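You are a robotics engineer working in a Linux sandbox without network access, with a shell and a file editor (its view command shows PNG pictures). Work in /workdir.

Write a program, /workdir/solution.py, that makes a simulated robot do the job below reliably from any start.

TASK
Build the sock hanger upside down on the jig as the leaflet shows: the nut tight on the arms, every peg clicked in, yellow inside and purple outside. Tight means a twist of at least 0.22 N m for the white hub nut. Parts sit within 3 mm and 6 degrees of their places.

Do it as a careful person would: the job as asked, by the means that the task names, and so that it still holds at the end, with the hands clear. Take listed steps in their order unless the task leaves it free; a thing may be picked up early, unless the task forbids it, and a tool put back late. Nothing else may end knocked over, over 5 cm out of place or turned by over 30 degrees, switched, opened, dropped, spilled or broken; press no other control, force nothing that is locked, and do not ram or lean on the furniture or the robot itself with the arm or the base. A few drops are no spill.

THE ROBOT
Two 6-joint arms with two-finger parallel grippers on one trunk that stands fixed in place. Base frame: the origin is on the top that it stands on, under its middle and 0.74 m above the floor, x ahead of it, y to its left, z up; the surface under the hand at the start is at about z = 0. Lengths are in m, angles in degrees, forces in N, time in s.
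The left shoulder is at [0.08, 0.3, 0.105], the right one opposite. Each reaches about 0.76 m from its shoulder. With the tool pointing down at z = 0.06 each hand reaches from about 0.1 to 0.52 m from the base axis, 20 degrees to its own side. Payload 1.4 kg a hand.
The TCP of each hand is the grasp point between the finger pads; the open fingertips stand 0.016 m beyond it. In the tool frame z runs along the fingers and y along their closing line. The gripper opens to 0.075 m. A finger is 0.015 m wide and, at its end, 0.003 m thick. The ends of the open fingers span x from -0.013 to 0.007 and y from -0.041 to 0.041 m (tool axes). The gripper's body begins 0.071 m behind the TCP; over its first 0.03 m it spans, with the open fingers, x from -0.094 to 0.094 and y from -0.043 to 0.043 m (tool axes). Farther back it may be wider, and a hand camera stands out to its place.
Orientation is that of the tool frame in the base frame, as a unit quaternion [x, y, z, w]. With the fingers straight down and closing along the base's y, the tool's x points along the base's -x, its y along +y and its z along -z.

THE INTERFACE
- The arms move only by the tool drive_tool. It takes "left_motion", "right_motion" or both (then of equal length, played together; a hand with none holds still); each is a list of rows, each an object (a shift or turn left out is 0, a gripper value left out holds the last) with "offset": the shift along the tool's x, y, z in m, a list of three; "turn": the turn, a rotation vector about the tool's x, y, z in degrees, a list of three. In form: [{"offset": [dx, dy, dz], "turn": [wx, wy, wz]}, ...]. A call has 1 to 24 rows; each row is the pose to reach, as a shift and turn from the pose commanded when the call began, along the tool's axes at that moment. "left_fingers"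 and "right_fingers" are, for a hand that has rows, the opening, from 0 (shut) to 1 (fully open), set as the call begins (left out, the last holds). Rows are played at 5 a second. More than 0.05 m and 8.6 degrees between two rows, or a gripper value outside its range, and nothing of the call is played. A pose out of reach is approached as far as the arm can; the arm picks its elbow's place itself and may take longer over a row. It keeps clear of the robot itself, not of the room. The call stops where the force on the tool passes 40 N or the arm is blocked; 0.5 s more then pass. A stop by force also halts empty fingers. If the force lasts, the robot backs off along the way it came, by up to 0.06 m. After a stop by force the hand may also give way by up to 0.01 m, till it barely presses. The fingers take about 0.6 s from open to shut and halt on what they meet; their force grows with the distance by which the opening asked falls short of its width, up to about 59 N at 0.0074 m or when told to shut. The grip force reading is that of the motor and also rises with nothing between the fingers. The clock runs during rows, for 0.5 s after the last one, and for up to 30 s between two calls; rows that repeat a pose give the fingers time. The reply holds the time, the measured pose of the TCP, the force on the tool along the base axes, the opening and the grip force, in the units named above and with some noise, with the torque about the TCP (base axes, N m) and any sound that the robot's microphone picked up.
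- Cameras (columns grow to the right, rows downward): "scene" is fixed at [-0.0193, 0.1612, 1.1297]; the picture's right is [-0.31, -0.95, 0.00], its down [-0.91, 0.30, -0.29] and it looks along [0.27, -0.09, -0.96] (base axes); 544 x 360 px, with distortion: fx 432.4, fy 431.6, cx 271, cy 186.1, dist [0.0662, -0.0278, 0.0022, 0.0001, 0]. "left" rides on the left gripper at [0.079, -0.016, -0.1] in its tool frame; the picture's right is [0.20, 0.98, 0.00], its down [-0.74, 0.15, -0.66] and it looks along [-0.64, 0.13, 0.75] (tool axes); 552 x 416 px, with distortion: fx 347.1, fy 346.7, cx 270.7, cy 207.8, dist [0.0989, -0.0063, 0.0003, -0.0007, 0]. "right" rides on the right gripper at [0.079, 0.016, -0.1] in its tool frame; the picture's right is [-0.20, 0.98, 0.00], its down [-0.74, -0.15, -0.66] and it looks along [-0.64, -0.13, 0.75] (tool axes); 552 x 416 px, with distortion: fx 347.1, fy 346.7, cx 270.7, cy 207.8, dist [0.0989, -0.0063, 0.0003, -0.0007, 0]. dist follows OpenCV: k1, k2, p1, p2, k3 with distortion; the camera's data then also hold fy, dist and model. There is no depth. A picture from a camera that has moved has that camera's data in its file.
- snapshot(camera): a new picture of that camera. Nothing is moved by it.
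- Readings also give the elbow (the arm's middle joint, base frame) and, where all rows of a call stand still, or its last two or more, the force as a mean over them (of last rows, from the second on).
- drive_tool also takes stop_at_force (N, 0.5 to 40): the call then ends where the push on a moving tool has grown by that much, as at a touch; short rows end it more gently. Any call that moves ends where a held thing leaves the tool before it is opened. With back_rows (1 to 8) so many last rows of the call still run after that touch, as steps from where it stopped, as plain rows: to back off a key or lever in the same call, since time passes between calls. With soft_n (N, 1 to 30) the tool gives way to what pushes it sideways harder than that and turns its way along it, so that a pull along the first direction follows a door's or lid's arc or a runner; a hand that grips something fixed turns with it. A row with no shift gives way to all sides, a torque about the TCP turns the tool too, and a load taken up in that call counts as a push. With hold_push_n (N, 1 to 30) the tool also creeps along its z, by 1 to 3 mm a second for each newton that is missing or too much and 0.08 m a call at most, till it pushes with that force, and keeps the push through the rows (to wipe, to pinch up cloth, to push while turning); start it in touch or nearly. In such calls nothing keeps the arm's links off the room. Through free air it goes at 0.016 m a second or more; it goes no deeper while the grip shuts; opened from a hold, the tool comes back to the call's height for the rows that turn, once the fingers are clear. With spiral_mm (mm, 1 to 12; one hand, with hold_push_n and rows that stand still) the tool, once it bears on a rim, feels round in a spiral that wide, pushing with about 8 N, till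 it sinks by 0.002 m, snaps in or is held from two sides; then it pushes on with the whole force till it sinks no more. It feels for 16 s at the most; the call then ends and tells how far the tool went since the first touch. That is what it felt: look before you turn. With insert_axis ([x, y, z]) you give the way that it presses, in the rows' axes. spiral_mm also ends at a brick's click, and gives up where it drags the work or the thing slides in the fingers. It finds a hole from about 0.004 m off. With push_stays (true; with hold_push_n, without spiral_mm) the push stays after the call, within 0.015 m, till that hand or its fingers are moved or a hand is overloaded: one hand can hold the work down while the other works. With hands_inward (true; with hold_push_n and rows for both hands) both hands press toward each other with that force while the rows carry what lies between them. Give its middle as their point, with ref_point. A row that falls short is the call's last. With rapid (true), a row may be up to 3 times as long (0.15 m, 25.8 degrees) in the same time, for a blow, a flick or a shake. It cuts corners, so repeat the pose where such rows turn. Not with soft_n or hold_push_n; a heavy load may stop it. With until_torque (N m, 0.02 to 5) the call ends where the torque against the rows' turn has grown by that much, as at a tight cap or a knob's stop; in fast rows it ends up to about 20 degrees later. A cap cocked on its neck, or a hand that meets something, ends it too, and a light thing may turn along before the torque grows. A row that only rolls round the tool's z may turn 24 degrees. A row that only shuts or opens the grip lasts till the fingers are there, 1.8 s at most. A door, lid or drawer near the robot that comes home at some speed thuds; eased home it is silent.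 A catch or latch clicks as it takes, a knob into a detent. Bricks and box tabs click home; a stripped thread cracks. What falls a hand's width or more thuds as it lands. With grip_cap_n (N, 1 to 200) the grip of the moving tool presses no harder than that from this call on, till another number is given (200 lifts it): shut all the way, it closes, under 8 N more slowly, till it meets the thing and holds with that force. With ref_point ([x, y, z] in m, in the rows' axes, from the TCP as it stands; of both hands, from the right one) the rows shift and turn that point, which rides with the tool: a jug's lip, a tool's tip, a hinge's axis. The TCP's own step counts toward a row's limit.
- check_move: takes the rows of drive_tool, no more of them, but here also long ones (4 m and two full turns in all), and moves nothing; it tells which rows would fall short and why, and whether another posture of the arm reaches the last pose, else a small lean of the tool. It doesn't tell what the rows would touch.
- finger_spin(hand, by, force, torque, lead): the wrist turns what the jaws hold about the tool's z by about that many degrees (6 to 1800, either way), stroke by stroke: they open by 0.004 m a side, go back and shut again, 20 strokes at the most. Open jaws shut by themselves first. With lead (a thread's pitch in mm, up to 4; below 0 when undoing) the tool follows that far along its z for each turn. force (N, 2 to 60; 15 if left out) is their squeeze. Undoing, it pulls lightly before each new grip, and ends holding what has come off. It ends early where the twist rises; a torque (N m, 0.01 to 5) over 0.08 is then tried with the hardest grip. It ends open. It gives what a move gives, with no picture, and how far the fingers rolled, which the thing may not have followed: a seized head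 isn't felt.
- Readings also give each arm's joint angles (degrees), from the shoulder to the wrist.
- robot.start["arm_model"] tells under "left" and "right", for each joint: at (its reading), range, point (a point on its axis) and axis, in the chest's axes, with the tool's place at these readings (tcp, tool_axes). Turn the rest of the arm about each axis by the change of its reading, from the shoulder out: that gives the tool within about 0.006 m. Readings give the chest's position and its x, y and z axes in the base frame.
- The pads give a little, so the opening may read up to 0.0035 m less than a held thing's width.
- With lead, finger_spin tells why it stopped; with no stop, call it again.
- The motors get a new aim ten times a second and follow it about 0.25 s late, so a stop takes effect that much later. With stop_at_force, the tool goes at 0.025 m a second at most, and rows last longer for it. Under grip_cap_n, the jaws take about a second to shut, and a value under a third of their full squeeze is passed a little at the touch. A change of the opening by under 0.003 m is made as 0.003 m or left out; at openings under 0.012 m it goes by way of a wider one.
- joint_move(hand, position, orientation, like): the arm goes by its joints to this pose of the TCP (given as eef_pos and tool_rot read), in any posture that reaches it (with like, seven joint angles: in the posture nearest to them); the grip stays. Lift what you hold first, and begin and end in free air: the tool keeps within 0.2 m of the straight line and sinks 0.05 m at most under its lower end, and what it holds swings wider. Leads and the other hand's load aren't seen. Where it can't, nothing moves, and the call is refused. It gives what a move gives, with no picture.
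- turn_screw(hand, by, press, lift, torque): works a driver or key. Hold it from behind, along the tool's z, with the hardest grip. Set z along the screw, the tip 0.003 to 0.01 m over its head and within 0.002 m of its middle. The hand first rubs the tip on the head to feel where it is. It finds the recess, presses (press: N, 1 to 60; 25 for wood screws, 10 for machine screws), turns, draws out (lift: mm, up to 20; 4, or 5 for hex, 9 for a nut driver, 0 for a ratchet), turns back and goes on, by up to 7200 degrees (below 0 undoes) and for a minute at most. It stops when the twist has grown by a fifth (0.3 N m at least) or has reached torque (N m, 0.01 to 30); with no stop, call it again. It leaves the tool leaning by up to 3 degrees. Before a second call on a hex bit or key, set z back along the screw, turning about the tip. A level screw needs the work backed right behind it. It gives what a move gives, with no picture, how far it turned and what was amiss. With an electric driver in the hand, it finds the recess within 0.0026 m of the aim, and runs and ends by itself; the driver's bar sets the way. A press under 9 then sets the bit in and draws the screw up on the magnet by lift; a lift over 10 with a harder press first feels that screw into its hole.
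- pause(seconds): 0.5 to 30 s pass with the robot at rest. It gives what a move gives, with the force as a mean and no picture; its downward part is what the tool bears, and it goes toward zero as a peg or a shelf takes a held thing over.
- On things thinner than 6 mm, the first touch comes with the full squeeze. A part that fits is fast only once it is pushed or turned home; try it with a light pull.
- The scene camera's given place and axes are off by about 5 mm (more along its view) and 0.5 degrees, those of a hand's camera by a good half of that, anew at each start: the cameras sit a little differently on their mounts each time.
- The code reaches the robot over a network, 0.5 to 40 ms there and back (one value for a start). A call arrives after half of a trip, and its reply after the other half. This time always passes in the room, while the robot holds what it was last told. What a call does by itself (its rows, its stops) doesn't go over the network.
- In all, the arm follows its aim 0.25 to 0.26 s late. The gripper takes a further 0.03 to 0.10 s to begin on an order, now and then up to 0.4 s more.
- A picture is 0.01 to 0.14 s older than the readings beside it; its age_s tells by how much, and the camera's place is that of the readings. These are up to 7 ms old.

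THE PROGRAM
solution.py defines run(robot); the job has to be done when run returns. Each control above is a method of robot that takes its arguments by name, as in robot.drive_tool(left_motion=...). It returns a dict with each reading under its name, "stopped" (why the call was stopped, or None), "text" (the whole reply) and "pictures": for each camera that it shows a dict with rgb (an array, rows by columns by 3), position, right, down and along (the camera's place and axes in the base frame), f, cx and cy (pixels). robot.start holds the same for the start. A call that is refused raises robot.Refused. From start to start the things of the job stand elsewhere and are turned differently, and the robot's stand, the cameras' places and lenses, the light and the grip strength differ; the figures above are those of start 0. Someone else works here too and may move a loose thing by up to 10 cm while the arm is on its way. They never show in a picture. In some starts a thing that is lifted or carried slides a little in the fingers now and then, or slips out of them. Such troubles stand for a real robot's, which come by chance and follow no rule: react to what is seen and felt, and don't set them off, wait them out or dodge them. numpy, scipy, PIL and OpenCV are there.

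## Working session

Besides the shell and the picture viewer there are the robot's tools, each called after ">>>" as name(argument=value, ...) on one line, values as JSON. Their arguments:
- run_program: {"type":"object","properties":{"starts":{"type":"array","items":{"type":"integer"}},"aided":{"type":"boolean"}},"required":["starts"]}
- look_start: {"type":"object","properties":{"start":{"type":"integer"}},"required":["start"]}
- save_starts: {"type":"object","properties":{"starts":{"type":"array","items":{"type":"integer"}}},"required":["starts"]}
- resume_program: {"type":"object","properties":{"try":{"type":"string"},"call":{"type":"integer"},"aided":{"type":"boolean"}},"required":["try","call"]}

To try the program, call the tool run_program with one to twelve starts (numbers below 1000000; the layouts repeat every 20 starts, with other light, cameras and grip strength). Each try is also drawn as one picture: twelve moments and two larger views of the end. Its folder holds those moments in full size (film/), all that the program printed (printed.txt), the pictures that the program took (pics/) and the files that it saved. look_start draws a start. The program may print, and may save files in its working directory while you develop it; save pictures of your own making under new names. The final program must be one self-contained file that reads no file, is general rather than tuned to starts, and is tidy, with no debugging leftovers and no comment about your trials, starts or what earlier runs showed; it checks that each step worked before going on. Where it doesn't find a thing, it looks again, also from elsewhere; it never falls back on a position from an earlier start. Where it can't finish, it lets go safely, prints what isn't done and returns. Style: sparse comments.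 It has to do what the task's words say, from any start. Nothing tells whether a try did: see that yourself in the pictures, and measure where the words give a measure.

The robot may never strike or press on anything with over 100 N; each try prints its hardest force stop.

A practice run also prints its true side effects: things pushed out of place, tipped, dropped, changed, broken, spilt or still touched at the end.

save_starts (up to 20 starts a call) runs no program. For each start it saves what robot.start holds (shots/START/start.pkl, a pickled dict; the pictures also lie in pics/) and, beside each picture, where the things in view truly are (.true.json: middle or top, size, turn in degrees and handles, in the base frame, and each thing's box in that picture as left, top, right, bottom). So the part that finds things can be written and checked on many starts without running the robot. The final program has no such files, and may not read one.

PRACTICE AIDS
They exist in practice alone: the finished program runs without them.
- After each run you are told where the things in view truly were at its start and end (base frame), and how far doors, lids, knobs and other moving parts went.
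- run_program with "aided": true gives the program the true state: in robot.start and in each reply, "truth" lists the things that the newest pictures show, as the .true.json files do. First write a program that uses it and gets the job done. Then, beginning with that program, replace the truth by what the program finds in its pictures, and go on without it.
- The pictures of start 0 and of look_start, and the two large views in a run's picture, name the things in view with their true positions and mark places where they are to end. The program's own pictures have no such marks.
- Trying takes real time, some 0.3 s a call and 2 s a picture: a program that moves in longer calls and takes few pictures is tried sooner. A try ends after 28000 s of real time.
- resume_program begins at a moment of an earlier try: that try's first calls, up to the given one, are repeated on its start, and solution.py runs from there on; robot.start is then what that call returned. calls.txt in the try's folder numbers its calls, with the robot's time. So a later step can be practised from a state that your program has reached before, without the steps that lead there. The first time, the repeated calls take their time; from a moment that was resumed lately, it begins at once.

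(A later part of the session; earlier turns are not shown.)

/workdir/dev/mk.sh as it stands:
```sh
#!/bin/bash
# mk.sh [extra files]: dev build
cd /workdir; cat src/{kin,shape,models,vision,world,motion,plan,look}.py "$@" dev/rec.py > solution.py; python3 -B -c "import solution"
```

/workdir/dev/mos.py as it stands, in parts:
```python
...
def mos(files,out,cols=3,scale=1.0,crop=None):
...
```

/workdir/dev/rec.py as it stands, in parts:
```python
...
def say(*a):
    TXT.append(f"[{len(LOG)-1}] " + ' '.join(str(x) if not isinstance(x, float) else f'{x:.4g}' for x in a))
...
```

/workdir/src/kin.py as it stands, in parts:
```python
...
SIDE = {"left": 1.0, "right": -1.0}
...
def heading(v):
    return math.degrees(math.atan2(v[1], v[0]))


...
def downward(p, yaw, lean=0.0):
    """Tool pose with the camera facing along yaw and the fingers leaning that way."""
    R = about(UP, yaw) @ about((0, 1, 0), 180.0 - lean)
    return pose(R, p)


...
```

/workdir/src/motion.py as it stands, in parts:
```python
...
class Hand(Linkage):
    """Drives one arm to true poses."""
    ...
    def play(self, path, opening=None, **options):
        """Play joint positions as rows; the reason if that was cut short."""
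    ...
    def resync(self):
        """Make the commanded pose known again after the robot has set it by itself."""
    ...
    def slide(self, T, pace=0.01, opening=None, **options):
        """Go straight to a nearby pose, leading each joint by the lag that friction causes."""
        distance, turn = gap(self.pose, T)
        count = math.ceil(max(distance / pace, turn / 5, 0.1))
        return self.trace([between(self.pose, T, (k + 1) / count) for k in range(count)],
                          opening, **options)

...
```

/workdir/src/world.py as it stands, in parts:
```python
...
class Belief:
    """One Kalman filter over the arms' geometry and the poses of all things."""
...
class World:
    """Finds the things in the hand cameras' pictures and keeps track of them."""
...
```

```bash
cd /workdir && cat src/motion.py src/plan.py
```

```text
# ------------------------------------------------------------------ motion

STAND = Shape([lathe([(58, 0), (58, 50), (45, 130)], n=10), box(-120, 30, -30, 30, 0, 700),
               *(lathe([(42, 0), (42, 75)], 60, y, 10) for y in (-300, 300)),
               *(box(20, 90, y - 100, y + 100, 0, 3) for y in (-300, 300))], step=3)
WALL = Shape([box(0, 900, -1500, 1500, 0, 1500)], step=500)
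LINK_RADII = np.array([54, 44, 42, 42, 44, 55, 45, 38, 38, 46, 42]) / 1000
LEVERS = np.radians([0.5, 0.45, 0.4, 0.28, 0.2, 0.14])
PARKED = np.array([-50.0, -15.0, 100.0, 70.0, 90.0, 0.0])
FRICTION_LAG = np.array([0.15, 0.15, 0.22, 0.16, 0.16, 0.22])


class Setback(Exception):
    """A step did not work out."""


@functools.lru_cache(maxsize=None)
def hand_shape(side, opening_mm):
    y = -16 * SIDE[side]
    fingers = [(solid + (0, opening_mm / 2, 0)) * (1, s, 1)
               for solid in FINGER_SOLIDS for s in (1, -1)]
    return Shape([*fingers, box(-99, 8, -47, 47, -103, -59), box(62, 99, y - 19, y + 19, -123, -84),
                  lathe([(35, -205), (35, -103)], x=-44, n=8),
                  box(-10, 62, y - 14, y + 14, -126, -97)], step=1.0)


class Room:
    """All that one arm has to keep clear of, as it is known just now."""

    def __init__(self, hand, skip=()):
        self.hand, world, other = hand, hand.world, hand.other
        items = [(thing.kind.shape, thing.pose, 0.005 * (thing is world.leaflet))
                 for thing in world.present() if thing not in (*skip, hand.load)]
        parked, self.other_links = other.links(PARKED)
        items += [(STAND, np.eye(4), 0.0), (other.shape(), parked, 0.06)]
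        if world.leaflet.known:
            axes = world.axes()
            back = apply(inv(axes) @ world.leaflet.pose, LEAFLET.shape.corners)[:, 0].max()
            items.append((WALL, axes @ flat(back, 0, 0, 0), 0.0))
        self.items = [(shape, inv(T), apply(T, shape.probes), extra) for shape, T, extra in items]
        self.centres = np.array([apply(T, shape.centre) for shape, T, _ in items])
        self.radii = np.array([shape.radius + extra for shape, _, extra in items])

    def clearance(self, shape, T, cap=0.02):
        back, probes = inv(T), apply(T, shape.probes)
        least = min(cap, probes[:, 2].min())
        bounds = shape.distance(apply(back, self.centres)) - self.radii
        for k in np.flatnonzero(bounds < cap):
            obstacle, into, points, extra = self.items[k]
            least = min(least, obstacle.clearance(apply(into, probes), cap + extra) - extra,
                        shape.clearance(apply(back, points), cap + extra) - extra)
        return least

    def link_clearance(self, links, tool, shape):
        apart = np.linalg.norm(links[:, None] - self.other_links, axis=2) - LINK_RADII
        least = min((apart.min(1) - LINK_RADII).min() - 0.06,
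                    (shape.distance(apply(inv(tool), self.other_links)) - LINK_RADII).min() - 0.03,
                    (np.linalg.norm(apply(inv(tool), links[:4, None]) - shape.probes, axis=2).min(1)
                     - LINK_RADII[:4]).min() - 0.003)
        moving, radii = links[2:], LINK_RADII[2:]
        bounds = np.linalg.norm(moving[:, None] - self.centres, axis=2) - self.radii
        for k in np.flatnonzero(bounds.min(0) < 0.07):
            obstacle, into, _, extra = self.items[k]
            least = min(least, (obstacle.distance(apply(into, moving)) - radii).min() - extra)
        return least

    def pose_clearance(self, T, opening=None, loaded=True):
        q, room = self.hand.solve(T)
        return self.arm_clearance(q, opening, loaded, T) if room > 1 else -1.0

    def arm_clearance(self, q, opening=None, loaded=True, T=None):
        shape, load = self.hand.shape(opening), self.hand.load
        tool, links = self.hand.links(q)
        tool = tool if T is None else T
        least = self.clearance(shape, tool)
        if load and loaded:
            least = min(least, self.clearance(load.kind.shape, tool @ load.local))
        return least if least < -0.005 else min(least, self.link_clearance(links, tool, shape))

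    def route(self, start, goal, opening=None):
        """Waypoints in joint space, from a roadmap whose edges are checked as they are needed."""
        ends = np.array([start, goal])
        tight = np.array([self.arm_clearance(q, opening) for q in ends]) - 0.001

        def free(q):
            away = np.linalg.norm((q - ends) * LEVERS, axis=1)
            needed = min(0.012, (tight + 0.2 * (away - 0.03).clip(0)).min())
            return self.arm_clearance(q, opening) >= needed

        def passable(a, b):
            count = math.ceil(np.linalg.norm((b - a) * LEVERS) / 0.012) + 1
            order = np.argsort(np.arange(1, count + 1) * 0.618034 % 1) + 0.5
            return all(free(a + (b - a) * k / count) for k in order)

        if passable(start, goal):
            return [goal]
        nodes = np.array([*ends, *(q for end in ends for q in self._detours(end) if free(q))])
        lengths = np.linalg.norm((nodes[:, None] - nodes) * LEVERS, axis=2) + 0.05
        checked = set()
        for _ in range(600):
            cost, before = dijkstra(lengths, indices=1, return_predecessors=True)
            if np.isinf(cost[0]):
                break
            path = [0]
            while path[-1] != 1:
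                path.append(before[path[-1]])
            for a, b in zip(path, path[1:]):
                if (a, b) not in checked and not passable(nodes[a], nodes[b]):
                    lengths[a, b] = lengths[b, a] = 0
                    break
                checked.add((a, b))
            else:
                return list(nodes[path[1:]])
        raise Setback("no clear way")

    def _detours(self, q):
        hand, rng = self.hand, self.hand.world.rng
        tool = hand.links(q)[0]
        out = direction(-SIDE[hand.side] * q[0])
        poses = [shifted(tool, d * way) for d in (0.02, 0.05, 0.1) for way in (UP, -tool[:3, 2])]
        for _ in range(40):
            size = rng.uniform(0.2, 1)
            leant = spun(tool, np.cross(out, UP), size * rng.uniform(-10, 45), tool[:3, 3])
            poses.append(shifted(leant, size * (0.17 * UP + rng.normal(0, 0.04, 3))))
        joints, room = hand.solve(np.array(poses))
        tucked = [(q[0], *arm, 90, roll) for arm in ((-10, 100, 65), (5, 80, 60), (0, 75, 40))
                  for roll in (q[5], 0)]
        return [*joints[room > 2][:24], *np.array(tucked)]


class Hand(Linkage):
    """Drives one arm to true poses."""

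    def __init__(self, robot, world, side):
        super().__init__(world.belief, side)
        self.robot, self.world, self.other, self.load = robot, world, None, None
        self.reply, self.command, self.exact = robot.start, None, True
        self.read(robot.start)
        self.command = self.posture.joints

    def shape(self, opening=None):
        opening = self.posture.opening if opening is None else opening
        return hand_shape(self.side, math.ceil(opening * 500) * 2)

    def solve(self, T):
        return inverse(self.side, inv(self.base) @ T, self.bias)

    def joints_for(self, T):
        q, room = self.solve(T)
        if room < 0:
            raise Setback("out of reach")
        return q + self.bias - self.bias_at(q)

    def links(self, q):
        """The tool's pose, and the centres of spheres that cover the arm."""
        tool, (_, shoulder, elbow, nod, wrist, _), axes = chain(self.side, q + self.bias)
        crook = elbow + 0.06 * about(axes[2], -76.2) @ unit(nod - elbow)
        centres = [*np.linspace(shoulder, elbow, 6), *np.linspace(crook, nod, 4),
                   wrist - 0.062 * axes[4]]
        return self.base @ tool, apply(self.base, centres)

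    def call(self, control, **arguments):
        try:
            self.reply = getattr(self.robot, control)(**arguments)
        except self.robot.Refused as refusal:
            raise Setback(str(refusal)) from refusal
        self.read(self.reply)
        return self.reply

    def play(self, path, opening=None, **options):
        """Play joint positions as rows; the reason if that was cut short."""
        if opening is not None:
            options[f"{self.side}_fingers"] = float(np.clip(opening / 0.075, 0, 1))
        for first in range(0, len(path), 24):
            back = inv(forward(self.side, self.command))
            moves = [back @ forward(self.side, q) for q in path[first:first + 24]]
            options[f"{self.side}_motion"] = [
                {"offset": move[:3, 3].tolist(), "turn": np.degrees(rotvec(move[:3, :3])).tolist()}
                for move in moves]
            reply = self.call("drive_tool", **options)
            self.command = path[first:first + 24][-1]
            trouble = reply["stopped"] or next((key for key in reply if "reach" in key), None)
            note("play", self, trouble)  # DEV
            if trouble or "hold_push_n" in options:
                self.command, self.exact = self.posture.joints, False
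                return trouble
        return None

    def rows(self, start, goal):
        for count in itertools.count(1):
            path = np.linspace(start, goal, count + 1)
            poses = [forward(self.side, q) for q in path]
            if (np.array(list(map(gap, poses, poses[1:]))) < (0.035, 7.5)).all():
                return list(path[1:])

    def resync(self):
        """Make the commanded pose known again after the robot has set it by itself."""
        T = forward(self.side, self.command)
        with contextlib.suppress(Setback):
            self.call("joint_move", hand=self.side, position=T[:3, 3].tolist(),
                      orientation=Rotation.from_matrix(T[:3, :3]).as_quat().tolist(),
                      like=list(self.reply[f"{self.side}_joint angles"]))
            self.exact = True

    def travel(self, goal, opening=None):
        """Go to a pose or to joint angles by a way that touches nothing."""
        if goal is not PARKED:
            self.other.park()
        goal = self.joints_for(goal) if np.ndim(goal) == 2 else np.array(goal, float)
        widest = max(opening or 0, self.posture.opening)
        path = [self.command]
        for q in Room(self).route(self.posture.joints, goal, widest):
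            path += [*self.rows(path[-1], q), q]
        trouble = self.play(path[1:], opening)
        if trouble:
            raise Setback(trouble)
        if not self.exact:
            self.resync()

    def park(self):
        if abs(self.posture.joints - PARKED).max() > 3:
            self.travel(PARKED)

    def slide(self, T, pace=0.01, opening=None, **options):
        """Go straight to a nearby pose, leading each joint by the lag that friction causes."""
        distance, turn = gap(self.pose, T)
        count = math.ceil(max(distance / pace, turn / 5, 0.1))
        return self.trace([between(self.pose, T, (k + 1) / count) for k in range(count)],
                          opening, **options)

    def trace(self, poses, opening=None, **options):
        last, path = self.posture.joints, [self.command]
        lead = np.clip((self.command - last) / FRICTION_LAG, -1, 1)
        for q in map(self.joints_for, poses):
            lead, last = np.clip(lead + (q - last) / 0.05, -1, 1), q
            path += self.rows(path[-1], q + lead * FRICTION_LAG)
        return self.play(path[1:] + path[-1:], opening, **options)

    def settle(self, T, tolerance=0.0004):
        for _ in range(5):
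            trouble = self.slide(T)
            if trouble:
                raise Setback(trouble)
            if np.linalg.norm((T - self.pose)[:3, 3] * (1, 1, 0.3)) < tolerance:
                break

    def sees(self, T, pts):
        """Which points the camera would have in view, past the hand and its load, from T."""
        pts, eye = apply(inv(T), pts), self.camera.local[:3, 3]
        x, y, z = apply(inv(self.camera.local), pts).T
        shown = (abs(x) < 0.7 * z) & (abs(y) < 0.53 * z)
        for thing in filter(None, (*self.parts, self.load)):
            back = inv(thing.local)
            shown &= ~thing.kind.shape.blocks(apply(back, eye), apply(back, pts))
        return shown

    def set_fingers(self, opening, **options):
        self.play([self.command] * 3, opening, **options)
        return self.posture.opening

    def picture(self):
        return View(self.robot.snapshot(camera=self.side)["pictures"][self.side], self)


# ---------------------------------------------------------------- planning

Grasp = namedtuple("Grasp", "tool width cost")
Move = namedtuple("Move", "hand grasp seat cost")

PAD = np.array([-0.003, 0.0, 0.006])
GAPE, STANDOFF, HOVER = 0.014, 0.045, 0.012
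REGRASP_COST = 3.0


class Seat(namedtuple("Seat", "holder local depth final")):
    """A place for a part, in the axes of the thing that takes it, and how deep it goes in."""

    @property
    def pose(self):
        return self.holder.pose @ self.local


def pinches(point, closing, inward, leans, width, cost=0.0, floor=-100.0):
    """Grasps at a point (mm), leaning about the closing line, with the fingers above a floor."""
    for lean, flip in itertools.product(leans, (1, -1)):
        z = about(closing, lean) @ inward
        T = frame(z, flip * np.cross(closing, z), np.divide(point, 1000)) @ pose(None, -PAD)
        lowest = apply(T, FINGER_RINGS[:2].reshape(-1, 3) / 1000)[:, 2].min()
        yield Grasp(shifted(T, UP * max(floor / 1000 - lowest, 0)), width / 1000, cost)


def hub_grasps():
    for yaw in range(0, 180, 15):
        yield from pinches((0, 0, 28), direction(yaw), -UP, range(-70, 71, 10), 15.5, floor=15)
    for yaw in range(30, 360, 60):
        out = direction(yaw)
        yield from pinches(35 * out + 5.5 * UP, UP, -out, range(-45, 46, 15), 11.1, 0.3)
    for x in (-13, 0, 13):
        yield from pinches((x, 0, -13), direction(90), UP, range(-45, 46, 15), 12, 0.6)
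    yield from pinches((14, 0, -42), direction(90), UP, range(-105, 106, 15), 5.5, 1.2)


def arm_grasps():
    leans = range(-50, 51, 10)
    for x in (40, 56, 76, 100):
        for grasp in pinches((x, 0, 0), direction(90), -UP, leans, 14, ((x - 48) / 40) ** 2, 2.5):
            yield grasp._replace(cost=grasp.cost + 0.6 * (grasp.tool[0, 0] > 0))
    for x, roll in itertools.product((5, 56), (0, 90, 180, 270)):
        over = spun(np.eye(4), (1, 0, 0), roll, (0, 0, ARM_HEIGHT / 2000))
        for grasp in pinches((x, 0, 0), direction(90), -UP, leans, 14.5, 2.0, 2.5):
            yield grasp._replace(tool=over @ grasp.tool)


def nut_grasps():
    for yaw in range(0, 180, 15):
        yield from pinches((0, 0, 0), direction(yaw), -UP, range(-70, 71, 10), 34.4, floor=6.5)
        yield from pinches((0, 0, 2), direction(yaw), UP, range(-90, 91, 15), 54, 1.0)


def peg_grasps():
    yield from pinches((0, 0, 36), direction(90), -UP, range(-90, 91, 10), 11.8)
    yield from pinches((0, 0, 34), direction(0), -UP, range(-90, 91, 10), 14.5, 0.5)


@functools.lru_cache(maxsize=None)
def grasps_of(kind):
    def fits(grasp):
        jaws = hand_shape("left", math.ceil(grasp.width * 500 + 1) * 2)
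        return jaws.clearance(apply(inv(grasp.tool), kind.shape.probes), 0.01) > 0

    make = {HUB: hub_grasps, ARM: arm_grasps, NUT: nut_grasps, PEG: peg_grasps}[kind]
    return list(filter(fits, make()))


def awkwardness(hand, poses, depths, grasps):
    """Cost of every grasp at every pose, infinite where the arm can't come, lift and leave."""
    tools = np.asarray(poses)[:, None] @ np.array([grasp.tool for grasp in grasps])
    costs = np.full(tools.shape[:2], np.inf, np.float32)
    low = np.array([(0.099, 0, -0.084, 1), (-0.099, 0.047, -0.059, 1), (-0.099, -0.047, -0.059, 1)])
    likely = (tools[..., 2, 2] < -0.3) & ((tools[..., 2, :] @ low.T).min(-1) > 0.002)
    tools, lifted, backed = tools[likely], tools[likely], tools[likely]
    lifted[:, 2, 3] += np.asarray(depths)[np.nonzero(likely)[0]] + HOVER
    backed[:, :3, 3] -= 0.03 * tools[:, :3, 2]
    q, room = hand.solve(np.array([tools, lifted, backed]))
    room, lean = room.min(0), np.degrees(np.arccos(-tools[:, 2, 2].clip(-1, 1)))
    strain = (lean / 35) ** 2 + ((q[0, :, 4] - 90) / 45) ** 2 + (q[0, :, 5] / 200) ** 2
    costs[likely] = np.where(room > 4, strain + 6 / room.clip(1), np.inf)
    return costs


class Planner:
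    """Chooses hand, grasp and seat for a part, by way of rests on the table where needed."""

    def __init__(self, hands, part, shunned=()):
        self.part, self.world, self.shunned = part, hands[0].world, shunned
        self.held = part.parent in hands
        self.hands = [part.parent] if self.held else hands
        self.grasps = grasps_of(part.kind)
        if self.held:
            self.grasps = [Grasp(inv(part.local), part.parent.posture.opening, 0.0)]
        self.rooms = [Room(hand, [part]) for hand in self.hands]
        self.origin = Seat(part, np.eye(4), self.world.sunk(part), False)

    def workable(self, room, seat, grasp):
        tool, opening = seat.pose @ grasp.tool, grasp.width + GAPE
        lifted = shifted(tool, UP * (seat.depth + HOVER))
        poses = [tool, lifted, *(shifted(tool, -d * tool[:3, 2]) for d in (0.015, 0.03))]
        return all(room.pose_clearance(T, opening, False) > 0.0015 for T in poses)

    def plan(self, seats):
        """The next move on the cheapest way to one of the final seats, or None."""
        seats = [self.origin, *seats]
        final = np.array([seat.final for seat in seats])
        poses, depths = [seat.pose for seat in seats], [seat.depth for seat in seats]
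        costs = np.array([awkwardness(hand, poses, depths, self.grasps) for hand in self.hands])
        costs[:, final] *= 1.5
        effort = np.array([[grasp.cost + 2 * sum(
            hand is other and gap(grasp.tool, failed.tool)[1] < 12 for other, failed in self.shunned)
            for grasp in self.grasps] for hand in self.hands], np.float32)[:, None]
        checked = set()
        if self.held:
            costs[:, 0], checked = 0, {(0, 0, 0)}
        for _ in range(400):
            left = np.where(final, 0, np.inf).astype(np.float32)
            for _ in range(3):
                onward = (costs + left[:, None]).min(1, keepdims=True) + effort
                left = np.minimum(left, (costs + onward).min((0, 2)) + REGRASP_COST)
                left[0] = np.inf
            totals = costs[:, :1] + effort + costs + left[:, None]
            h, s, g = np.unravel_index(totals.argmin(), totals.shape)
            if np.isinf(totals[h, s, g]):
                return None
            move = Move(self.hands[h], self.grasps[g], seats[s], totals[h, s, g])
            touches = [(h, 0, g), (h, s, g)]
            while not final[s] and len(touches) < 10:
                totals, here = costs[:, s:s + 1] + effort + costs + left[:, None], s
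                h, s, g = np.unravel_index(totals.argmin(), totals.shape)
                touches += [(h, here, g), (h, s, g)]
            if all(self._holds(touch, seats, costs, checked) for touch in touches):
                return move
        return None

    def _holds(self, touch, seats, costs, checked):
        """Check a grasp for collisions; if it fails, weed out more of those at the same seat."""
        h, s, g = touch
        others = [k for k in np.argsort(costs[h, s]) if (h, s, k) not in checked]
        for k in [g, *others[:len(seats) // 100]]:
            if (h, s, k) not in checked and np.isfinite(costs[h, s, k]):
                checked.add((h, s, k))
                if not self.workable(self.rooms[h], seats[s], self.grasps[k]):
                    costs[h, s, k] = np.inf
            if np.isfinite(costs[touch]):
                return True
        return False

    def rests(self):
        """Free places where the part can be put down to be taken anew."""
        world, kind, room = self.world, self.part.kind, self.rooms[0]
        yaws = range(0, 360, 30)
        seats = [Seat(world.tray, flat(*np.divide(hole, 1000), yaw), STEM / 1000, False)
                 for hole in world.free_holes() if kind is PEG for yaw in yaws]
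        radius = kind.shape.radius + 0.02
        column = Shape([lathe([(1000 * radius, 3), (1000 * radius, 100)], n=10)], step=2)
        marks = [hand.foot for hand in (self.hands[0], self.hands[0].other)]
        marks += [thing.centre for thing in world.present()] + world.former_places
        table = cv2.convexHull(np.float32(marks)[:, :2].copy())
        tops = np.array([world.support(SPOTS + radius * direction(yaw)) for yaw in yaws])
        near = np.linalg.norm(SPOTS[:, None] - marks[:2], axis=2).min(1) < 0.48
        level = (SPOTS + np.outer(tops[0], UP))[near & (tops.std(0) < 1e-6)]
        spots = []
        for spot in world.rng.permutation(level):
            if (cv2.pointPolygonTest(table, tuple(spot[:2]), True) > -0.03
                    and all(np.linalg.norm(spot - other) > 0.07 for other in spots)
                    and room.clearance(column, pose(None, spot)) > 0):
                spots.append(spot)
        back = inv(world.jig.pose)
        return seats + [Seat(world.jig, back @ flat(*spot, yaw) @ rest, 0.0, False)
                        for spot in spots for rest in kind.steady
                        for yaw in (yaws[:1] if kind is NUT and rest[2, 2] > 0.9 else yaws)]

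    def best(self, goals):
        move = self.plan(goals)
        if move is None or move.cost > REGRASP_COST + 5:
            move = self.plan(goals + self.rests()) or move
        return move
```

```bash
cd /workdir && cat src/look.py dev/x6.py dev/off.py dev/sv.py dev/ed.py dev/t1.py dev/par.sh
```

```text
# ------------------------------------------------------------ looking about

# Azimuth towards the middle, radius, height, lean and roll of the tool.
SWEEP = [(0, 0.24, 0.2, 25, 0), (35, 0.24, 0.2, 25, 0), (65, 0.24, 0.2, 25, 0),
         (65, 0.2, 0.16, 5, 20), (65, 0.18, 0.16, 3, -85), (35, 0.24, 0.16, 5, -30),
         (10, 0.24, 0.16, 5, 60), (-20, 0.24, 0.16, 5, 0), (-35, 0.24, 0.2, 25, 0),
         (-70, 0.22, 0.18, 15, 0), (-65, 0.18, 0.16, 3, 85)]
NEARLY_SHUT = 0.004


class Lookout:
    """Moves the hand cameras to where things can be found and measured."""

    def __init__(self, world, hands):
        self.world, self.hands, self.gazes = world, hands, []

    def survey(self):
        world = self.world
        views = [View(hand.robot.start["pictures"][hand.side], hand) for hand in self.hands]
        for hand in self.hands:
            hand.slide(shifted(spun(hand.pose, (0, 1, 0), -12, hand.pose[:3, 3]), (-0.03, 0, 0.05)))
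            hand.resync()
        for offset in (0, 12, -12):
            for hand, (azimuth, radius, z, lean, roll) in itertools.product(self.hands, SWEEP):
                yaw = -(azimuth + offset) * SIDE[hand.side]
                T = downward(hand.foot + radius * direction(yaw) + z * UP, yaw, lean)
                hand.travel(inverse(hand.side, T @ flat(0, 0, 0, roll * SIDE[hand.side]))[0],
                            NEARLY_SHUT)
                views.append(hand.picture())
            world.survey(sorted(views, key=lambda view: view.hand.side))
            DEV.pop('fits', None)  # DEV
            if world.jig.known and world.tray.known and world.leaflet.known:
                return
            views = views[:2]
        raise Setback("the jig, the tray or the leaflet was not found")

    def look(self, hand):
        view = hand.picture()
        self.world.update(view)
        note("look", view)  # DEV
        return view

    def viewpoints(self, hand, spot):
        """Tool poses that have the spot in view ahead of the fingertips, with their cost."""
        yaw = heading(spot - hand.foot)
        eye, ray = hand.camera.local[:3, 3], hand.camera.local[:3, :3] @ unit((0, -0.36, 1))
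        turns = np.array([
            about(direction(yaw + 90), -lean) @ about(direction(yaw), sway)
            @ downward(spot, yaw + roll)[:3, :3] for lean in range(-30, 61, 15)
            for sway in range(-40, 41, 20) for roll in (-100, -50, 0, 50, 100)])
        before = [gaze for aim, gaze in self.gazes if np.linalg.norm(aim - spot) < 0.05]
        stale = sum(np.exp(-np.square(turns @ ray - gaze @ ray).sum(1) / 0.2)
                    + np.exp(-np.square(turns - gaze).sum((1, 2)) / 2) for gaze in before)
        for distance in (0.2, 0.25, 0.31, 0.38):
            tools = np.array([pose(R, spot - R @ (eye + distance * ray)) for R in turns])
            q, room = hand.solve(tools)
            costs = 10 * distance + stale + 1.5 * (turns @ ray)[:, 2]
            costs += np.linalg.norm((q - hand.posture.joints) * LEVERS, axis=1)
            lowest = 0.06 if self.world.hub.known and self.world.block.known else 0.125
            for k in np.flatnonzero((room > 5) & (tools[:, 2, 3] > lowest)):
                yield costs[k], hand, tools[k]

    def look_at(self, spot, thing=None, hands=None):
        options = [option for hand in hands or self.hands for option in self.viewpoints(hand, spot)]
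        rooms = {hand: Room(hand) for hand in self.hands}
        for _, hand, T in sorted(options, key=lambda option: option[0]):
            eye = apply(T, hand.camera.local[:3, 3])
            if (not screened(eye, spot[None], [t for t in self.world.present() if t is not thing])
                    and rooms[hand].pose_clearance(T) > 0.015):
                self.gazes.append((spot, T[:3, :3]))
                with contextlib.suppress(Setback):
                    hand.travel(T, None if hand.load else NEARLY_SHUT)
                    return self.look(hand)
        return None

    def search(self, parts, looks):
        tried = []
        for _ in range(looks):
            missing = [part for part in parts if not part.known]
            if missing:
                tried.append(self.world.likely_spot(missing[0], tried))
                note("search", missing[0], tried[-1])  # DEV
                self.look_at(tried[-1])

    def calibrate(self):
        """Show each hand a well-known thing from several sides."""
        world = self.world
        marks = [thing for thing in (*world.arms, *world.pegs) if thing.seen_in]
        for hand in self.hands:
            def handiness(mark):
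                company = sum(np.linalg.norm(mark.centre - other.centre) < 0.15 for other in marks)
                return 0.02 * min(company, 4) - abs(np.linalg.norm(mark.centre - hand.foot) - 0.36)

            mark = max([*marks, world.jig], key=handiness)
            spot = apply(mark.pose, mark.kind.shape.centre * (1, 1, 0) + mark.kind.shape.high * UP)
            for _ in range(5):
                self.look_at(spot, mark, [hand])


def run(robot):
    w=World(Belief()); H=[Hand(robot,w,s) for s in SIDE]; H[0].other,H[1].other=H[1],H[0]
    lo=Lookout(w,H); lo.survey(); say('missing',[str(t) for t in w.things if not t.known])
    lo.calibrate(); lo.search([w.hub],6)
    for _ in range(2):
        if w.hub.known: lo.look_at(w.hub.centre+.02*UP,w.hub)
    lo.search([w.nut],6); lo.search(w.arms,6); lo.search(w.pegs,4)
    print('missing',[str(t) for t in w.things if not t.known])
    pickle.dump(dict(things=[t.pose if t.known else None for t in w.things],hands=[(h.errors,h.parent.local,h.camera.local) for h in H]),open('world.pkl','wb'))
# offline helpers on the real sources
from common import *
import json
NOTES=[]
def note(*a): NOTES.append(a)
DEV={}
load_src([n for n in 'kin shape models vision world motion plan look task'.split() if os.path.exists(f'/workdir/src/{n}.py')],globals())
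def draw(w,view,scale=1.0,things=None):
    im=cv2.resize(np.uint8(view.image.clip(0,255))[...,::-1],None,fx=scale,fy=scale,interpolation=cv2.INTER_CUBIC)
    for t in (things or w.present()+view.hand.parts[:2]):
        e=w.edges(view,t,t.pose)
        for u in view.project(apply(t.pose,e.points)): cv2.circle(im,tuple((((u+.5)*scale-.5)*16).astype(int).tolist()),13,(0,0,255),-1,cv2.LINE_AA,4)
    return im
def truths(L):
    tr={}
    for e in L:
        for t in (e.get('truth') or e['r'].get('truth') or []): tr[(t['name'],tuple(t['centre']))]=t
    return list(tr.values())
def load_views(path,tags=None):
    L=pickle.load(open(path,'rb')); b=Belief(); H={h:Linkage(b,h) for h in SIDE}; w=World(b); views=[]; NOTES.clear()
    for e in L:
        for h in H: H[h].read(e['r'])
        if e['kind']=='start': views+=[View(e['r']['pictures'][h],H[h]) for h in H]
        if e['kind']=='snap' and (not tags or e['tag'] in tags): views.append(View(e['pic'],H[e['h']]))
    views.sort(key=lambda v:v.hand.side); return L,H,w,views
def table_frame(st):
    tr=json.load(open(f'/workdir/shots/{st%20}/pics/000_scene.true.json'))['things']
    p0=[t for t in tr if 'yellow' in t['name']][0]; c=p0['centre'][:2] if st%20!=5 else (.177,-.14)
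    return flat(*c,0,p0['yaw']+90)@flat(0.048,-0.075,0,0)
def shownotes(views,start=0,skip=()):
    last=None
    for n in NOTES[start:]:
        if n[0] in('fit','found') and str(n[2])[-3:] not in skip:
            if n[1] is not last: print('\n',views.index(n[1]),end=': '); last=n[1]
            print(f"{str(n[2])[:3]} {n[3].score*100:.0f} r{n[5]:.0f} x{n[6]:.0f}" if n[0]=='fit' else 'NEW',end='|')
    print()
def rundir(a):
    a=str(a)
    return sorted(glob.glob(f'/workdir/runs/*{a.split(":")[0]}_start{a.split(":")[1]}' if ':' in a else f'/workdir/runs/*_start{a}'))[-1]
def loadlog(a): return pickle.load(open(rundir(a)+'/log.pkl','rb'))
class FakeRobot:
    Refused=KeyError
    def __init__(s,r): s.start=r
def unpack(p): return dict(p,rgb=cv2.imdecode(p['rgb'],1))
def restore(L,k):
    """world, hand and view as they were after snapshot k"""
    e=L[k]; side=e['kw']['camera']; r=next(x['r'] for x in L[k::-1] if 'r' in x and 'clock' in x['r'] and side+'_eef_pos' in x['r'])
    w=World(Belief()); H=[Hand(FakeRobot(r),w,s) for s in SIDE]; H[0].other,H[1].other=H[1],H[0]; h=H[side=='right']; st=e.get('state')
    if st:
        w.belief.cov*=1e-4
        if 'hands' in st:
            for g,(er,pl,cl) in zip(H,st['hands']): g.errors=er.copy(); g.parent.local=pl; g.camera.local=cl; g.correct(np.zeros(24))
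        h.parent.local=st['tool']@inv(h.local); h.camera.local=inv(st['tool'])@st['cam']
        for i,T in st['things'].items(): w.things[i].put(T,spread(.5,.5,.5,.5,.5,.5))
    return w,h,View(unpack(e['r']['pictures'][side]),h)
# sv.py run k|a-b ... [raw] [z=x0,y0,x1,y1] [c=cols] [s=scale]: overlays of snapshots
from off import *
A=sys.argv[1:]; O=dict(a.split('=') for a in A if '=' in a); ims=[]; L=loadlog(A[0]); ks=[]
for a in A[1:]:
    if a[0]=='@': L=loadlog(a[1:])
    elif a[0].isdigit(): lo,hi=(a.split('-')*2)[:2]; ks+=[(L,k) for k in range(int(lo),min(int(hi)+1,len(L))) if L[k]['call']=='snapshot']
z=[int(x) for x in O.get('z','0,0,552,416').split(',')]; c=int(O.get('c',min(len(ks),3 if len(ks)<7 else 4 if len(ks)<17 else 5))); s=float(O.get('s',min(1650/c,900)/(z[2]-z[0])))
for L,k in ks:
    w,h,v=restore(L,k)
    im=draw(w,v,s,h.parts[2:] if 'raw' in A else None)[int(z[1]*s):int(z[3]*s),int(z[0]*s):int(z[2]*s)].copy()
    ims.append(cv2.putText(im,f'{k}{h.side[0]}',(5,22),0,.7,(0,255,255),2))
mos(ims,'/workdir/v/a.png',c)
def ed(path,*pairs):
    path='/workdir/src/'+path+'.py' if '/' not in path else path
    s=open(path).read()
    for a,b in zip(pairs[::2],pairs[1::2]):
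        if isinstance(a,tuple):
            assert s.count(a[0])==1,(s.count(a[0]),a[0]); i=s.index(a[0]); j=s.index(a[1],i+1) if a[1] else len(s); s=s[:i]+b+s[j:]
        else:
            assert s.count(a)==1,(s.count(a),a); s=s.replace(a,b)
    open(path,'w').write(s)
from off import *
def go(path,verbose=False):
    t0=time.time(); L,H,w,views=load_views(path)
    w.survey(views); tr=truths(L); st=int(path.split('start')[1][:-8]); B=table_frame(st)
    out=[]
    for t in w.parts[:8]:
        if not t.known: out.append(f'{t}?'); continue
        c=min((x for x in tr if x['name'].endswith(t.kind.name)),key=lambda x:np.linalg.norm(x['centre']-t.centre))
        out.append(f"{str(t)[0]}{np.linalg.norm(c['centre']-t.centre)*1e3:.0f}"+('' if t.kind is NUT else f"/{wrap(heading(t.pose[:3,0])-c['yaw']):.0f}")+(f"t{angle(t.pose[:3,2],UP):.0f}" if t.pose[2,2]<.99 else ''))
    for t,o in ((w.jig,(.065,.315,0)),(w.tray,(0,0,0)),(w.block,(.17,.07,0))):
        out.append(f"{str(t)[0].upper()}{np.linalg.norm(apply(B,o)-t.pose[:3,3])*1e3:.0f}" if t.known else f'{t}?')
    i0=[i for i,n in enumerate(NOTES) if n[0]=='fit' and n[2] is H['left'].parts[0]][-1]; F=[n for n in NOTES[i0:] if n[0]=='fit']
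    print(st,f'{time.time()-t0:.0f}s',' '.join(out),'' if w.leaflet.known else 'leaflet?','bad',[f"{sum(n[6]>30 or n[3].score<n[2].kind.score*.7 for n in F if n[1].hand.side==h)}/{sum(n[1].hand.side==h for n in F)}" for h in SIDE],flush=True)
    if verbose: shownotes(views,0 if verbose>1 else i0,('peg',))
    return w,views
if __name__=='__main__':
    for a in sys.argv[1:]:
        w,views=go(glob.glob(f'runs/00[78]_start{a.strip("v")}/log.pkl')[0],a.count('v'))
    if 'v' in a:
        ims=[]
        for k,v in enumerate(views): v.hand.take(v.posture); ims.append(cv2.putText(draw(w,v),str(k),(5,30),0,1,(0,255,255),2))
        mos(ims,'v/a.png',5,.65)
#!/bin/bash
# par.sh script args... : one process per arg, two at a time
s=$1; shift; export OMP_NUM_THREADS=1 OPENBLAS_NUM_THREADS=1; printf '%s\n' "$@" | xargs -P2 -n1 python3 $s | sort -s -n -k1,1
```

View /workdir/start0/pics/000_scene.png

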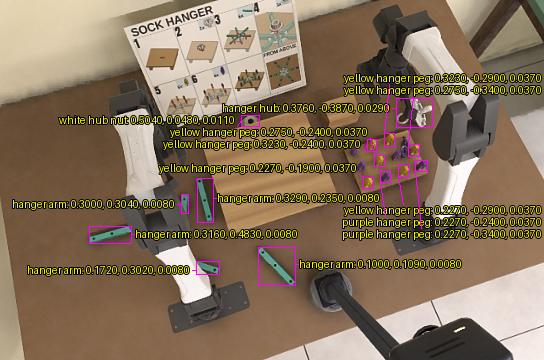

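```bash
cd /workdir && cat dev/common.py dev/mos.py && python3 - <<'E'
import sys; sys.path.insert(0,'dev')
from common import *
ims=[cv2.putText(cv2.imread(f'shots/{k}/pics/000_scene.png'),str(k),(5,30),0,1,(0,255,255),2) for k in range(20)]
mos(ims,'v/a.png',4,.85)
E
cat runs/010_start19/trace.txt | tail -40 | cut -c1-220
```

```text
import sys,pickle,glob,os,time
sys.path.insert(0,'/workdir/dev')
from mos import mos
import numpy as np
np.set_printoptions(precision=2,suppress=True,linewidth=200)
def load_src(names,g):
    for n in names: exec(compile(open(f'/workdir/src/{n}.py').read(),f'/workdir/src/{n}.py','exec'),g)
import cv2
cv2.setNumThreads(1)
import sys,cv2,numpy as np,os
def mos(files,out,cols=3,scale=1.0,crop=None):
    ims=[]
    for f in files:
        im=cv2.imread(f) if isinstance(f,str) else f
        if crop: im=im[crop[1]:crop[3],crop[0]:crop[2]]
        im=cv2.resize(im,None,fx=scale,fy=scale,interpolation=cv2.INTER_CUBIC if scale>1 else cv2.INTER_AREA)
        if isinstance(f,str): cv2.putText(im,os.path.basename(f)[:-4],(4,16),0,0.55,(0,0,255),2)
        ims.append(im)
    h=max(i.shape[0] for i in ims);w=max(i.shape[1] for i in ims)
    cols=min(cols,len(ims));rows=(len(ims)+cols-1)//cols
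    M=np.zeros((rows*h,cols*w,3),np.uint8)
    for k,i in enumerate(ims): M[k//cols*h:k//cols*h+i.shape[0],k%cols*w:k%cols*w+i.shape[1]]=i
    cv2.imwrite(out,M)
if __name__=='__main__':
    mos(sys.argv[4:],sys.argv[1],int(sys.argv[2]),float(sys.argv[3]))
[60]    l 116.1 tcp [419.54 233.78 133.54] lag [-0.02 -0.13 -0.64] F [0.5, -1.1, 0.2] M [-0.04, 0.02, 0.03] w 0.0038 0  {"left joints allow a turn about the tool's z of": [90.0, -150.0]}
[61]   look arm 93 s100 r4 x2|arm 83 s100 r3 x2|blo 15 s70 r60 x1 +0pegs
[62]    l 120 tcp [226.99 489.07 204.83] lag [-1.8   0.99 -1.95] F [1.4, 2.0, 2.5] M [0.02, 0.02, -0.02] w 0.0038 0.1  {"left joints allow a turn about the tool's z of": [130.0, -120.0]}
[63]    r 123 tcp [ 343.11 -416.3   153.13] lag [ 0.87  2.36 -2.19] F [0.0, -0.8, 0.9] M [-0.01, -0.02, 0.02] w 0.004 0.1  {"right joints allow a turn about the tool's z of": [40.0, -200.0]}
[64]   look yel 46 s100 r5 x14|yel 52 s100 r6 x9|pur 53 s100 r4 x9|pur 57 s36 r4 x0|tra 99 s37 r5 x0|yel 46 s100 r4 x11|hub 5 s94 r60 x2 +2pegs
[65]    r 129.4 tcp [ 347.78 -412.45  152.73] lag [-1.62 -0.14 -0.34] F [-0.8, 0.7, 0.1] M [-0.01, -0.05, -0.01] w 0.004 0  {"right joints allow a turn about the tool's z of": [140.0, -100.0]}
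[66]   look hub 20 s67 r60 x1 +2pegs
[67]    r 135.6 tcp [ 344.74 -410.38  152.5 ] lag [-0.45  0.35 -0.33] F [1.7, -1.3, 1.0] M [-0.03, 0.04, 0.06] w 0.004 0.1  {"right joints allow a turn about the tool's z of": [240.0, 0.0]}
[68]   found block [ 0.5  -0.24  0.03]
[68]   look jig 92 s37 r3 x2|yel 54 s83 r4 x1|yel 46 s78 r3 x1|yel 56 s89 r4 x12|pur 55 s83 r3 x1|pur 60 s78 r3 x1|tra 100 s38 r4 x0|lea 68 s58 r10 x3|blo 86 s84 r60 x0 +7pegs
[69]    r 140.1 tcp [ 358.52 -320.42  127.6 ] lag [-1.44  0.59  0.08] F [-3.5, -3.8, -1.0] M [0.12, 0.05, 0.03] w 0.004 0.1  {"right joints allow a turn about the tool's z of": [170.0, -70.0]}
[70]   found nut [ 0.67 -0.25  0.01]
[70]   look yel 59 s100 r6 x7|yel 50 s29 r4 x2|yel 40 s87 r5 x1|pur 60 s100 r4 x2|pur 0 s29 r5 x0|pur 5 s33 r4 x0|yel 38 s84 r5 x1|pur 0 s29 r5 x0|pur 5 s33 r4 x0|nut 77 s79 r60 x1 +4pegs
[71]    r 146.2 tcp [ 356.77 -322.52  129.44] lag [ 0.15 -0.25  1.05] F [-0.1, 1.1, -0.3] M [0.03, 0.04, 0.05] w 0.004 0  {"right joints allow a turn about the tool's z of": [20.0, -220.0]}
[72]   look yel 35 s61 r5 x5|yel 47 s25 r7 x11|yel 36 s61 r4 x3|yel 48 s25 r6 x10 +3pegs
[72] search hub [ 0.65 -0.24  0.01]
[72] search hub [ 0.07 -0.18  0.01]
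[73]    r 149 tcp [ 222.28 -492.82  207.77] lag [ 0.1   0.61 -1.75] F [0.2, -0.8, -1.1] M [-0.01, -0.01, -0.03] w 0.004 0  {"right joints allow a turn about the tool's z of": [120.0, -120.0]}
[74]    l 154.5 tcp [256.45 -67.69 159.65] lag [-0.69 -2.18 -2.25] F [-0.2, 0.8, -0.1] M [0.03, -0.02, -0.05] w 0.0038 0  {"left joints allow a turn about the tool's z of": [190.0, -40.0]}
[75]    l 156.4 tcp [ 108.69 -147.85  133.56] lag [ 2.38 -0.8   0.  ] F [3.1, -5.0, 2.1] M [0.06, 0.05, 0.04] w 0.0038 0.2  {"left joints allow a turn about the tool's z of": [210.0, -30.0]}
[76]   look  +2pegs
[76] search hub [ 0.48 -0.69  0.01]
[77]    l 162.4 tcp [322.23 413.25 198.87] lag [-2.93  2.72  1.82] F [4.1, 1.5, 4.2] M [-0.09, 0.04, -0.01] w 0.0038 0  {"left joints allow a turn about the tool's z of": [140.0, -110.0]}
[78]    l 164.1 tcp [226.92 489.57 204.76] lag [-1.6   0.29 -1.95] F [0.9, 1.1, 0.1] M [-0.01, -0.03, 0.03] w 0.0038 0  {"left joints allow a turn about the tool's z of": [120.0, -120.0]}
[79]    r 167.5 tcp [ 438.12 -636.97  137.47] lag [ 0.55  1.11 -0.35] F [-2.5, 2.0, -1.2] M [-0.01, -0.02, 0.01] w 0.004 0  {"right joints allow a turn about the tool's z of": [20.0, -220.0]}
[80]   look hub 7 s90 r60 x2 +0pegs
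[80] search hub [ 0.04 -0.26  0.01]
[81]    r 172.4 tcp [ 224.27 -493.86  206.73] lag [-1.7   1.51 -0.25] F [1.2, -0.5, 0.7] M [-0.04, 0.0, -0.01] w 0.004 0.1  {"right joints allow a turn about the tool's z of": [120.0, -120.0]}
[82]    l 177.9 tcp [369.52  31.   179.28] lag [ 0.35 -3.35 -1.4 ] F [1.8, -0.6, 1.0] M [0.06, 0.05, 0.03] w 0.0038 0.1  {"left joints allow a turn about the tool's z of": [30.0, -210.0]}
[83]    l 180.7 tcp [ 128.81 -171.79  160.43] lag [ 0.95 -2.19 -2.58] F [1.6, -4.2, 1.9] M [0.09, -0.03, 0.11] w 0.0038 0  {"left joints allow a turn about the tool's z of": [0.0, -230.0]}
[84]   look  +0pegs
[84] search hub [ 0.11 -0.47  0.01]
[85]    l 186.2 tcp [369.45 366.93 197.58] lag [-2.68  0.47 -0.36] F [-1.4, -2.1, -1.5] M [0.08, -0.08, 0.01] w 0.0038 0  {"left joints allow a turn about the tool's z of": [80.0, -160.0]}
[86]    l 188.9 tcp [226.59 489.64 201.82] lag [-1.2   0.29  1.05] F [1.2, -0.2, 1.2] M [0.04, -0.02, -0.04] w 0.0038 0.1  {"left joints allow a turn about the tool's z of": [120.0, -120.0]}
[87]    r 192.1 tcp [  89.87 -435.16  147.65] lag [-1.67  0.09 -0.29] F [2.0, 0.4, 0.9] M [-0.01, -0.03, -0.05] w 0.004 0.1  {"right joints allow a turn about the tool's z of": [250.0, -30.0]}
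[88]   look pur 32 s48 r3 x4|tra 82 s30 r4 x4|pur 31 s52 r3 x6 +0pegs
[88] search hub [0.01 0.1  0.01]
[89]    r 195.8 tcp [ 220.8  -492.31  204.5 ] lag [ 0.6  -0.59  1.85] F [-0.8, -1.5, 0.6] M [0.03, 0.04, -0.01] w 0.004 0  {"right joints allow a turn about the tool's z of": [120.0, -120.0]}
[90]    l 200.3 tcp [ 60.13 124.84 134.81] lag [-2.32 -0.71 -1.14] F [1.7, -0.5, 0.5] M [0.02, -0.07, -0.02] w 0.0038 0.1  {"left joints allow a turn about the tool's z of": [190.0, -60.0]}
[91]   look arm 89 s49 r4 x12 +0pegs
```

View /workdir/v/a.png

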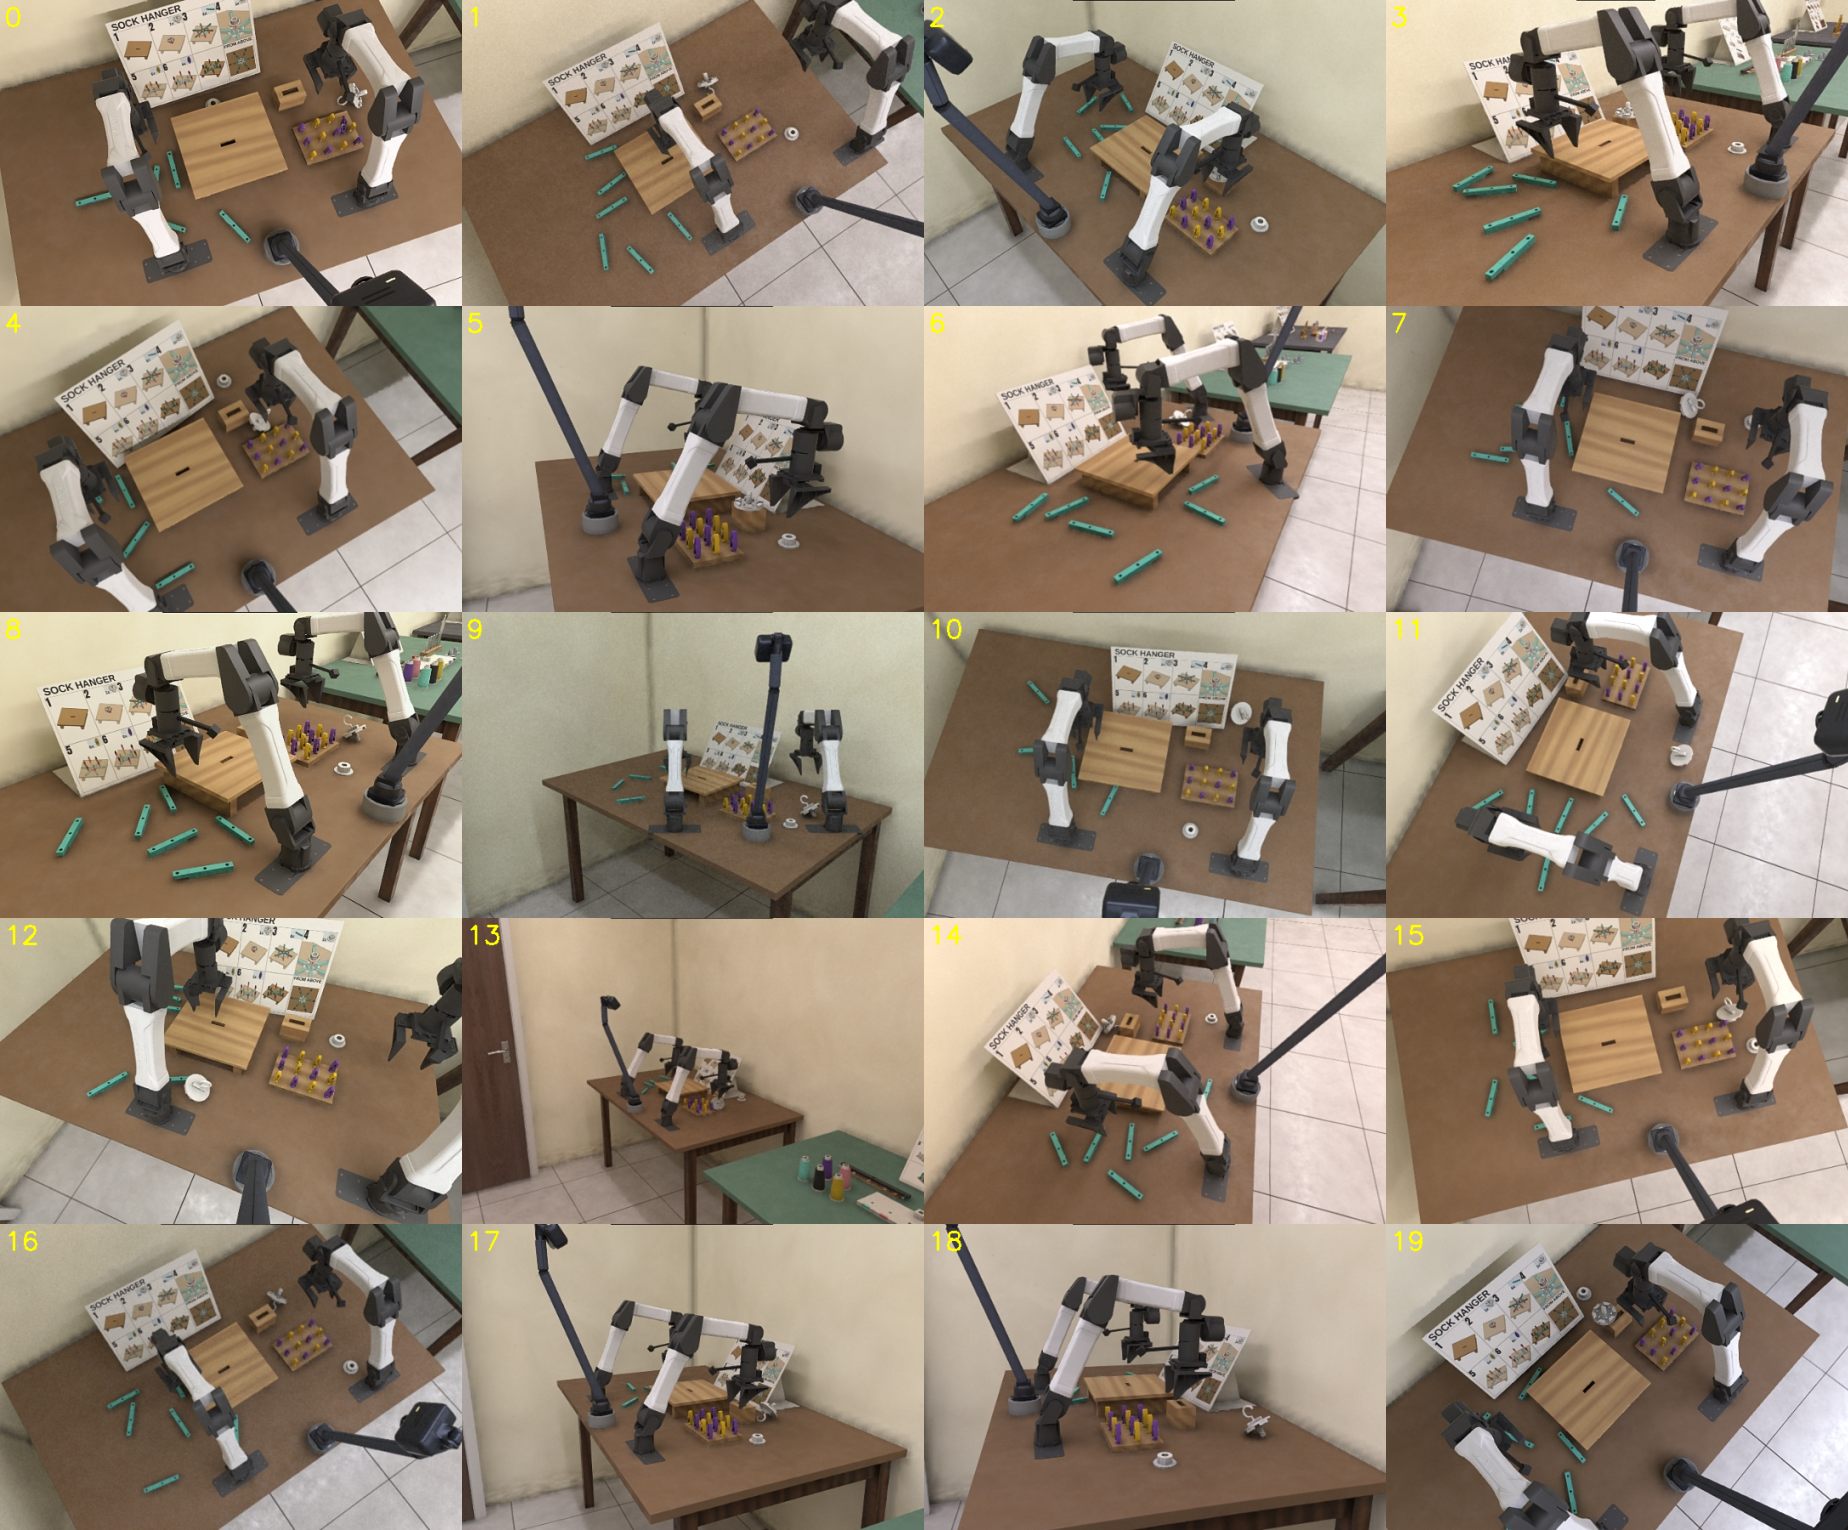

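```bash
cd /workdir && cat > dev/x7.py <<'E'


def run(robot):
    w=World(Belief()); H=[Hand(robot,w,s) for s in SIDE]; H[0].other,H[1].other=H[1],H[0]
    h=H[1]
    for p,lean in (((.28,-.55),0),((.36,-.58),30)):
        yaw=heading(np.r_[p,0]-h.foot)
        h.slide(downward((*p,.14),yaw,lean),.03,opening=0.0); h.resync()
        h.slide(downward((*p,.045),yaw,lean),.03)
        for z in np.arange(.04,-.03,-.003):
            h.slide(downward((*p,z),yaw,lean))
            if abs(h.reply['right_ft_force'][2])>14: break
        q=h.command.copy()
        for j,a in enumerate((.5,.5,.5,1.5,2,2)):
            for s in (1,-1):
                h.play([q+s*a*np.eye(6)[j]]*3)
        say(h.reply['text'][-900:])
        h.slide(downward((*p,.06),yaw,lean),.01)
E
dev/mk.sh dev/x7.py; python3 -c "
import json
for s in (2,5,18):
  print(s,[(t['name'],t['centre']) for t in json.load(open(f'/workdir/shots/{s}/pics/000_scene.true.json'))['things'] if t['centre'][1]<-.33])"
```

```text
2 [('white hub nut', [0.459, -0.44, 0.011]), ('yellow hanger peg', [0.277, -0.34, 0.037]), ('yellow hanger peg', [0.325, -0.39, 0.037]), ('yellow hanger peg', [0.373, -0.34, 0.037]), ('purple hanger peg', [0.277, -0.39, 0.037])]
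5 []
18 [('hanger hub', [0.611, -0.382, 0.041]), ('white hub nut', [0.315, -0.502, 0.011]), ('yellow hanger peg', [0.227, -0.34, 0.037]), ('yellow hanger peg', [0.275, -0.39, 0.037]), ('yellow hanger peg', [0.323, -0.34, 0.037]), ('purple hanger peg', [0.227, -0.39, 0.037])]
```

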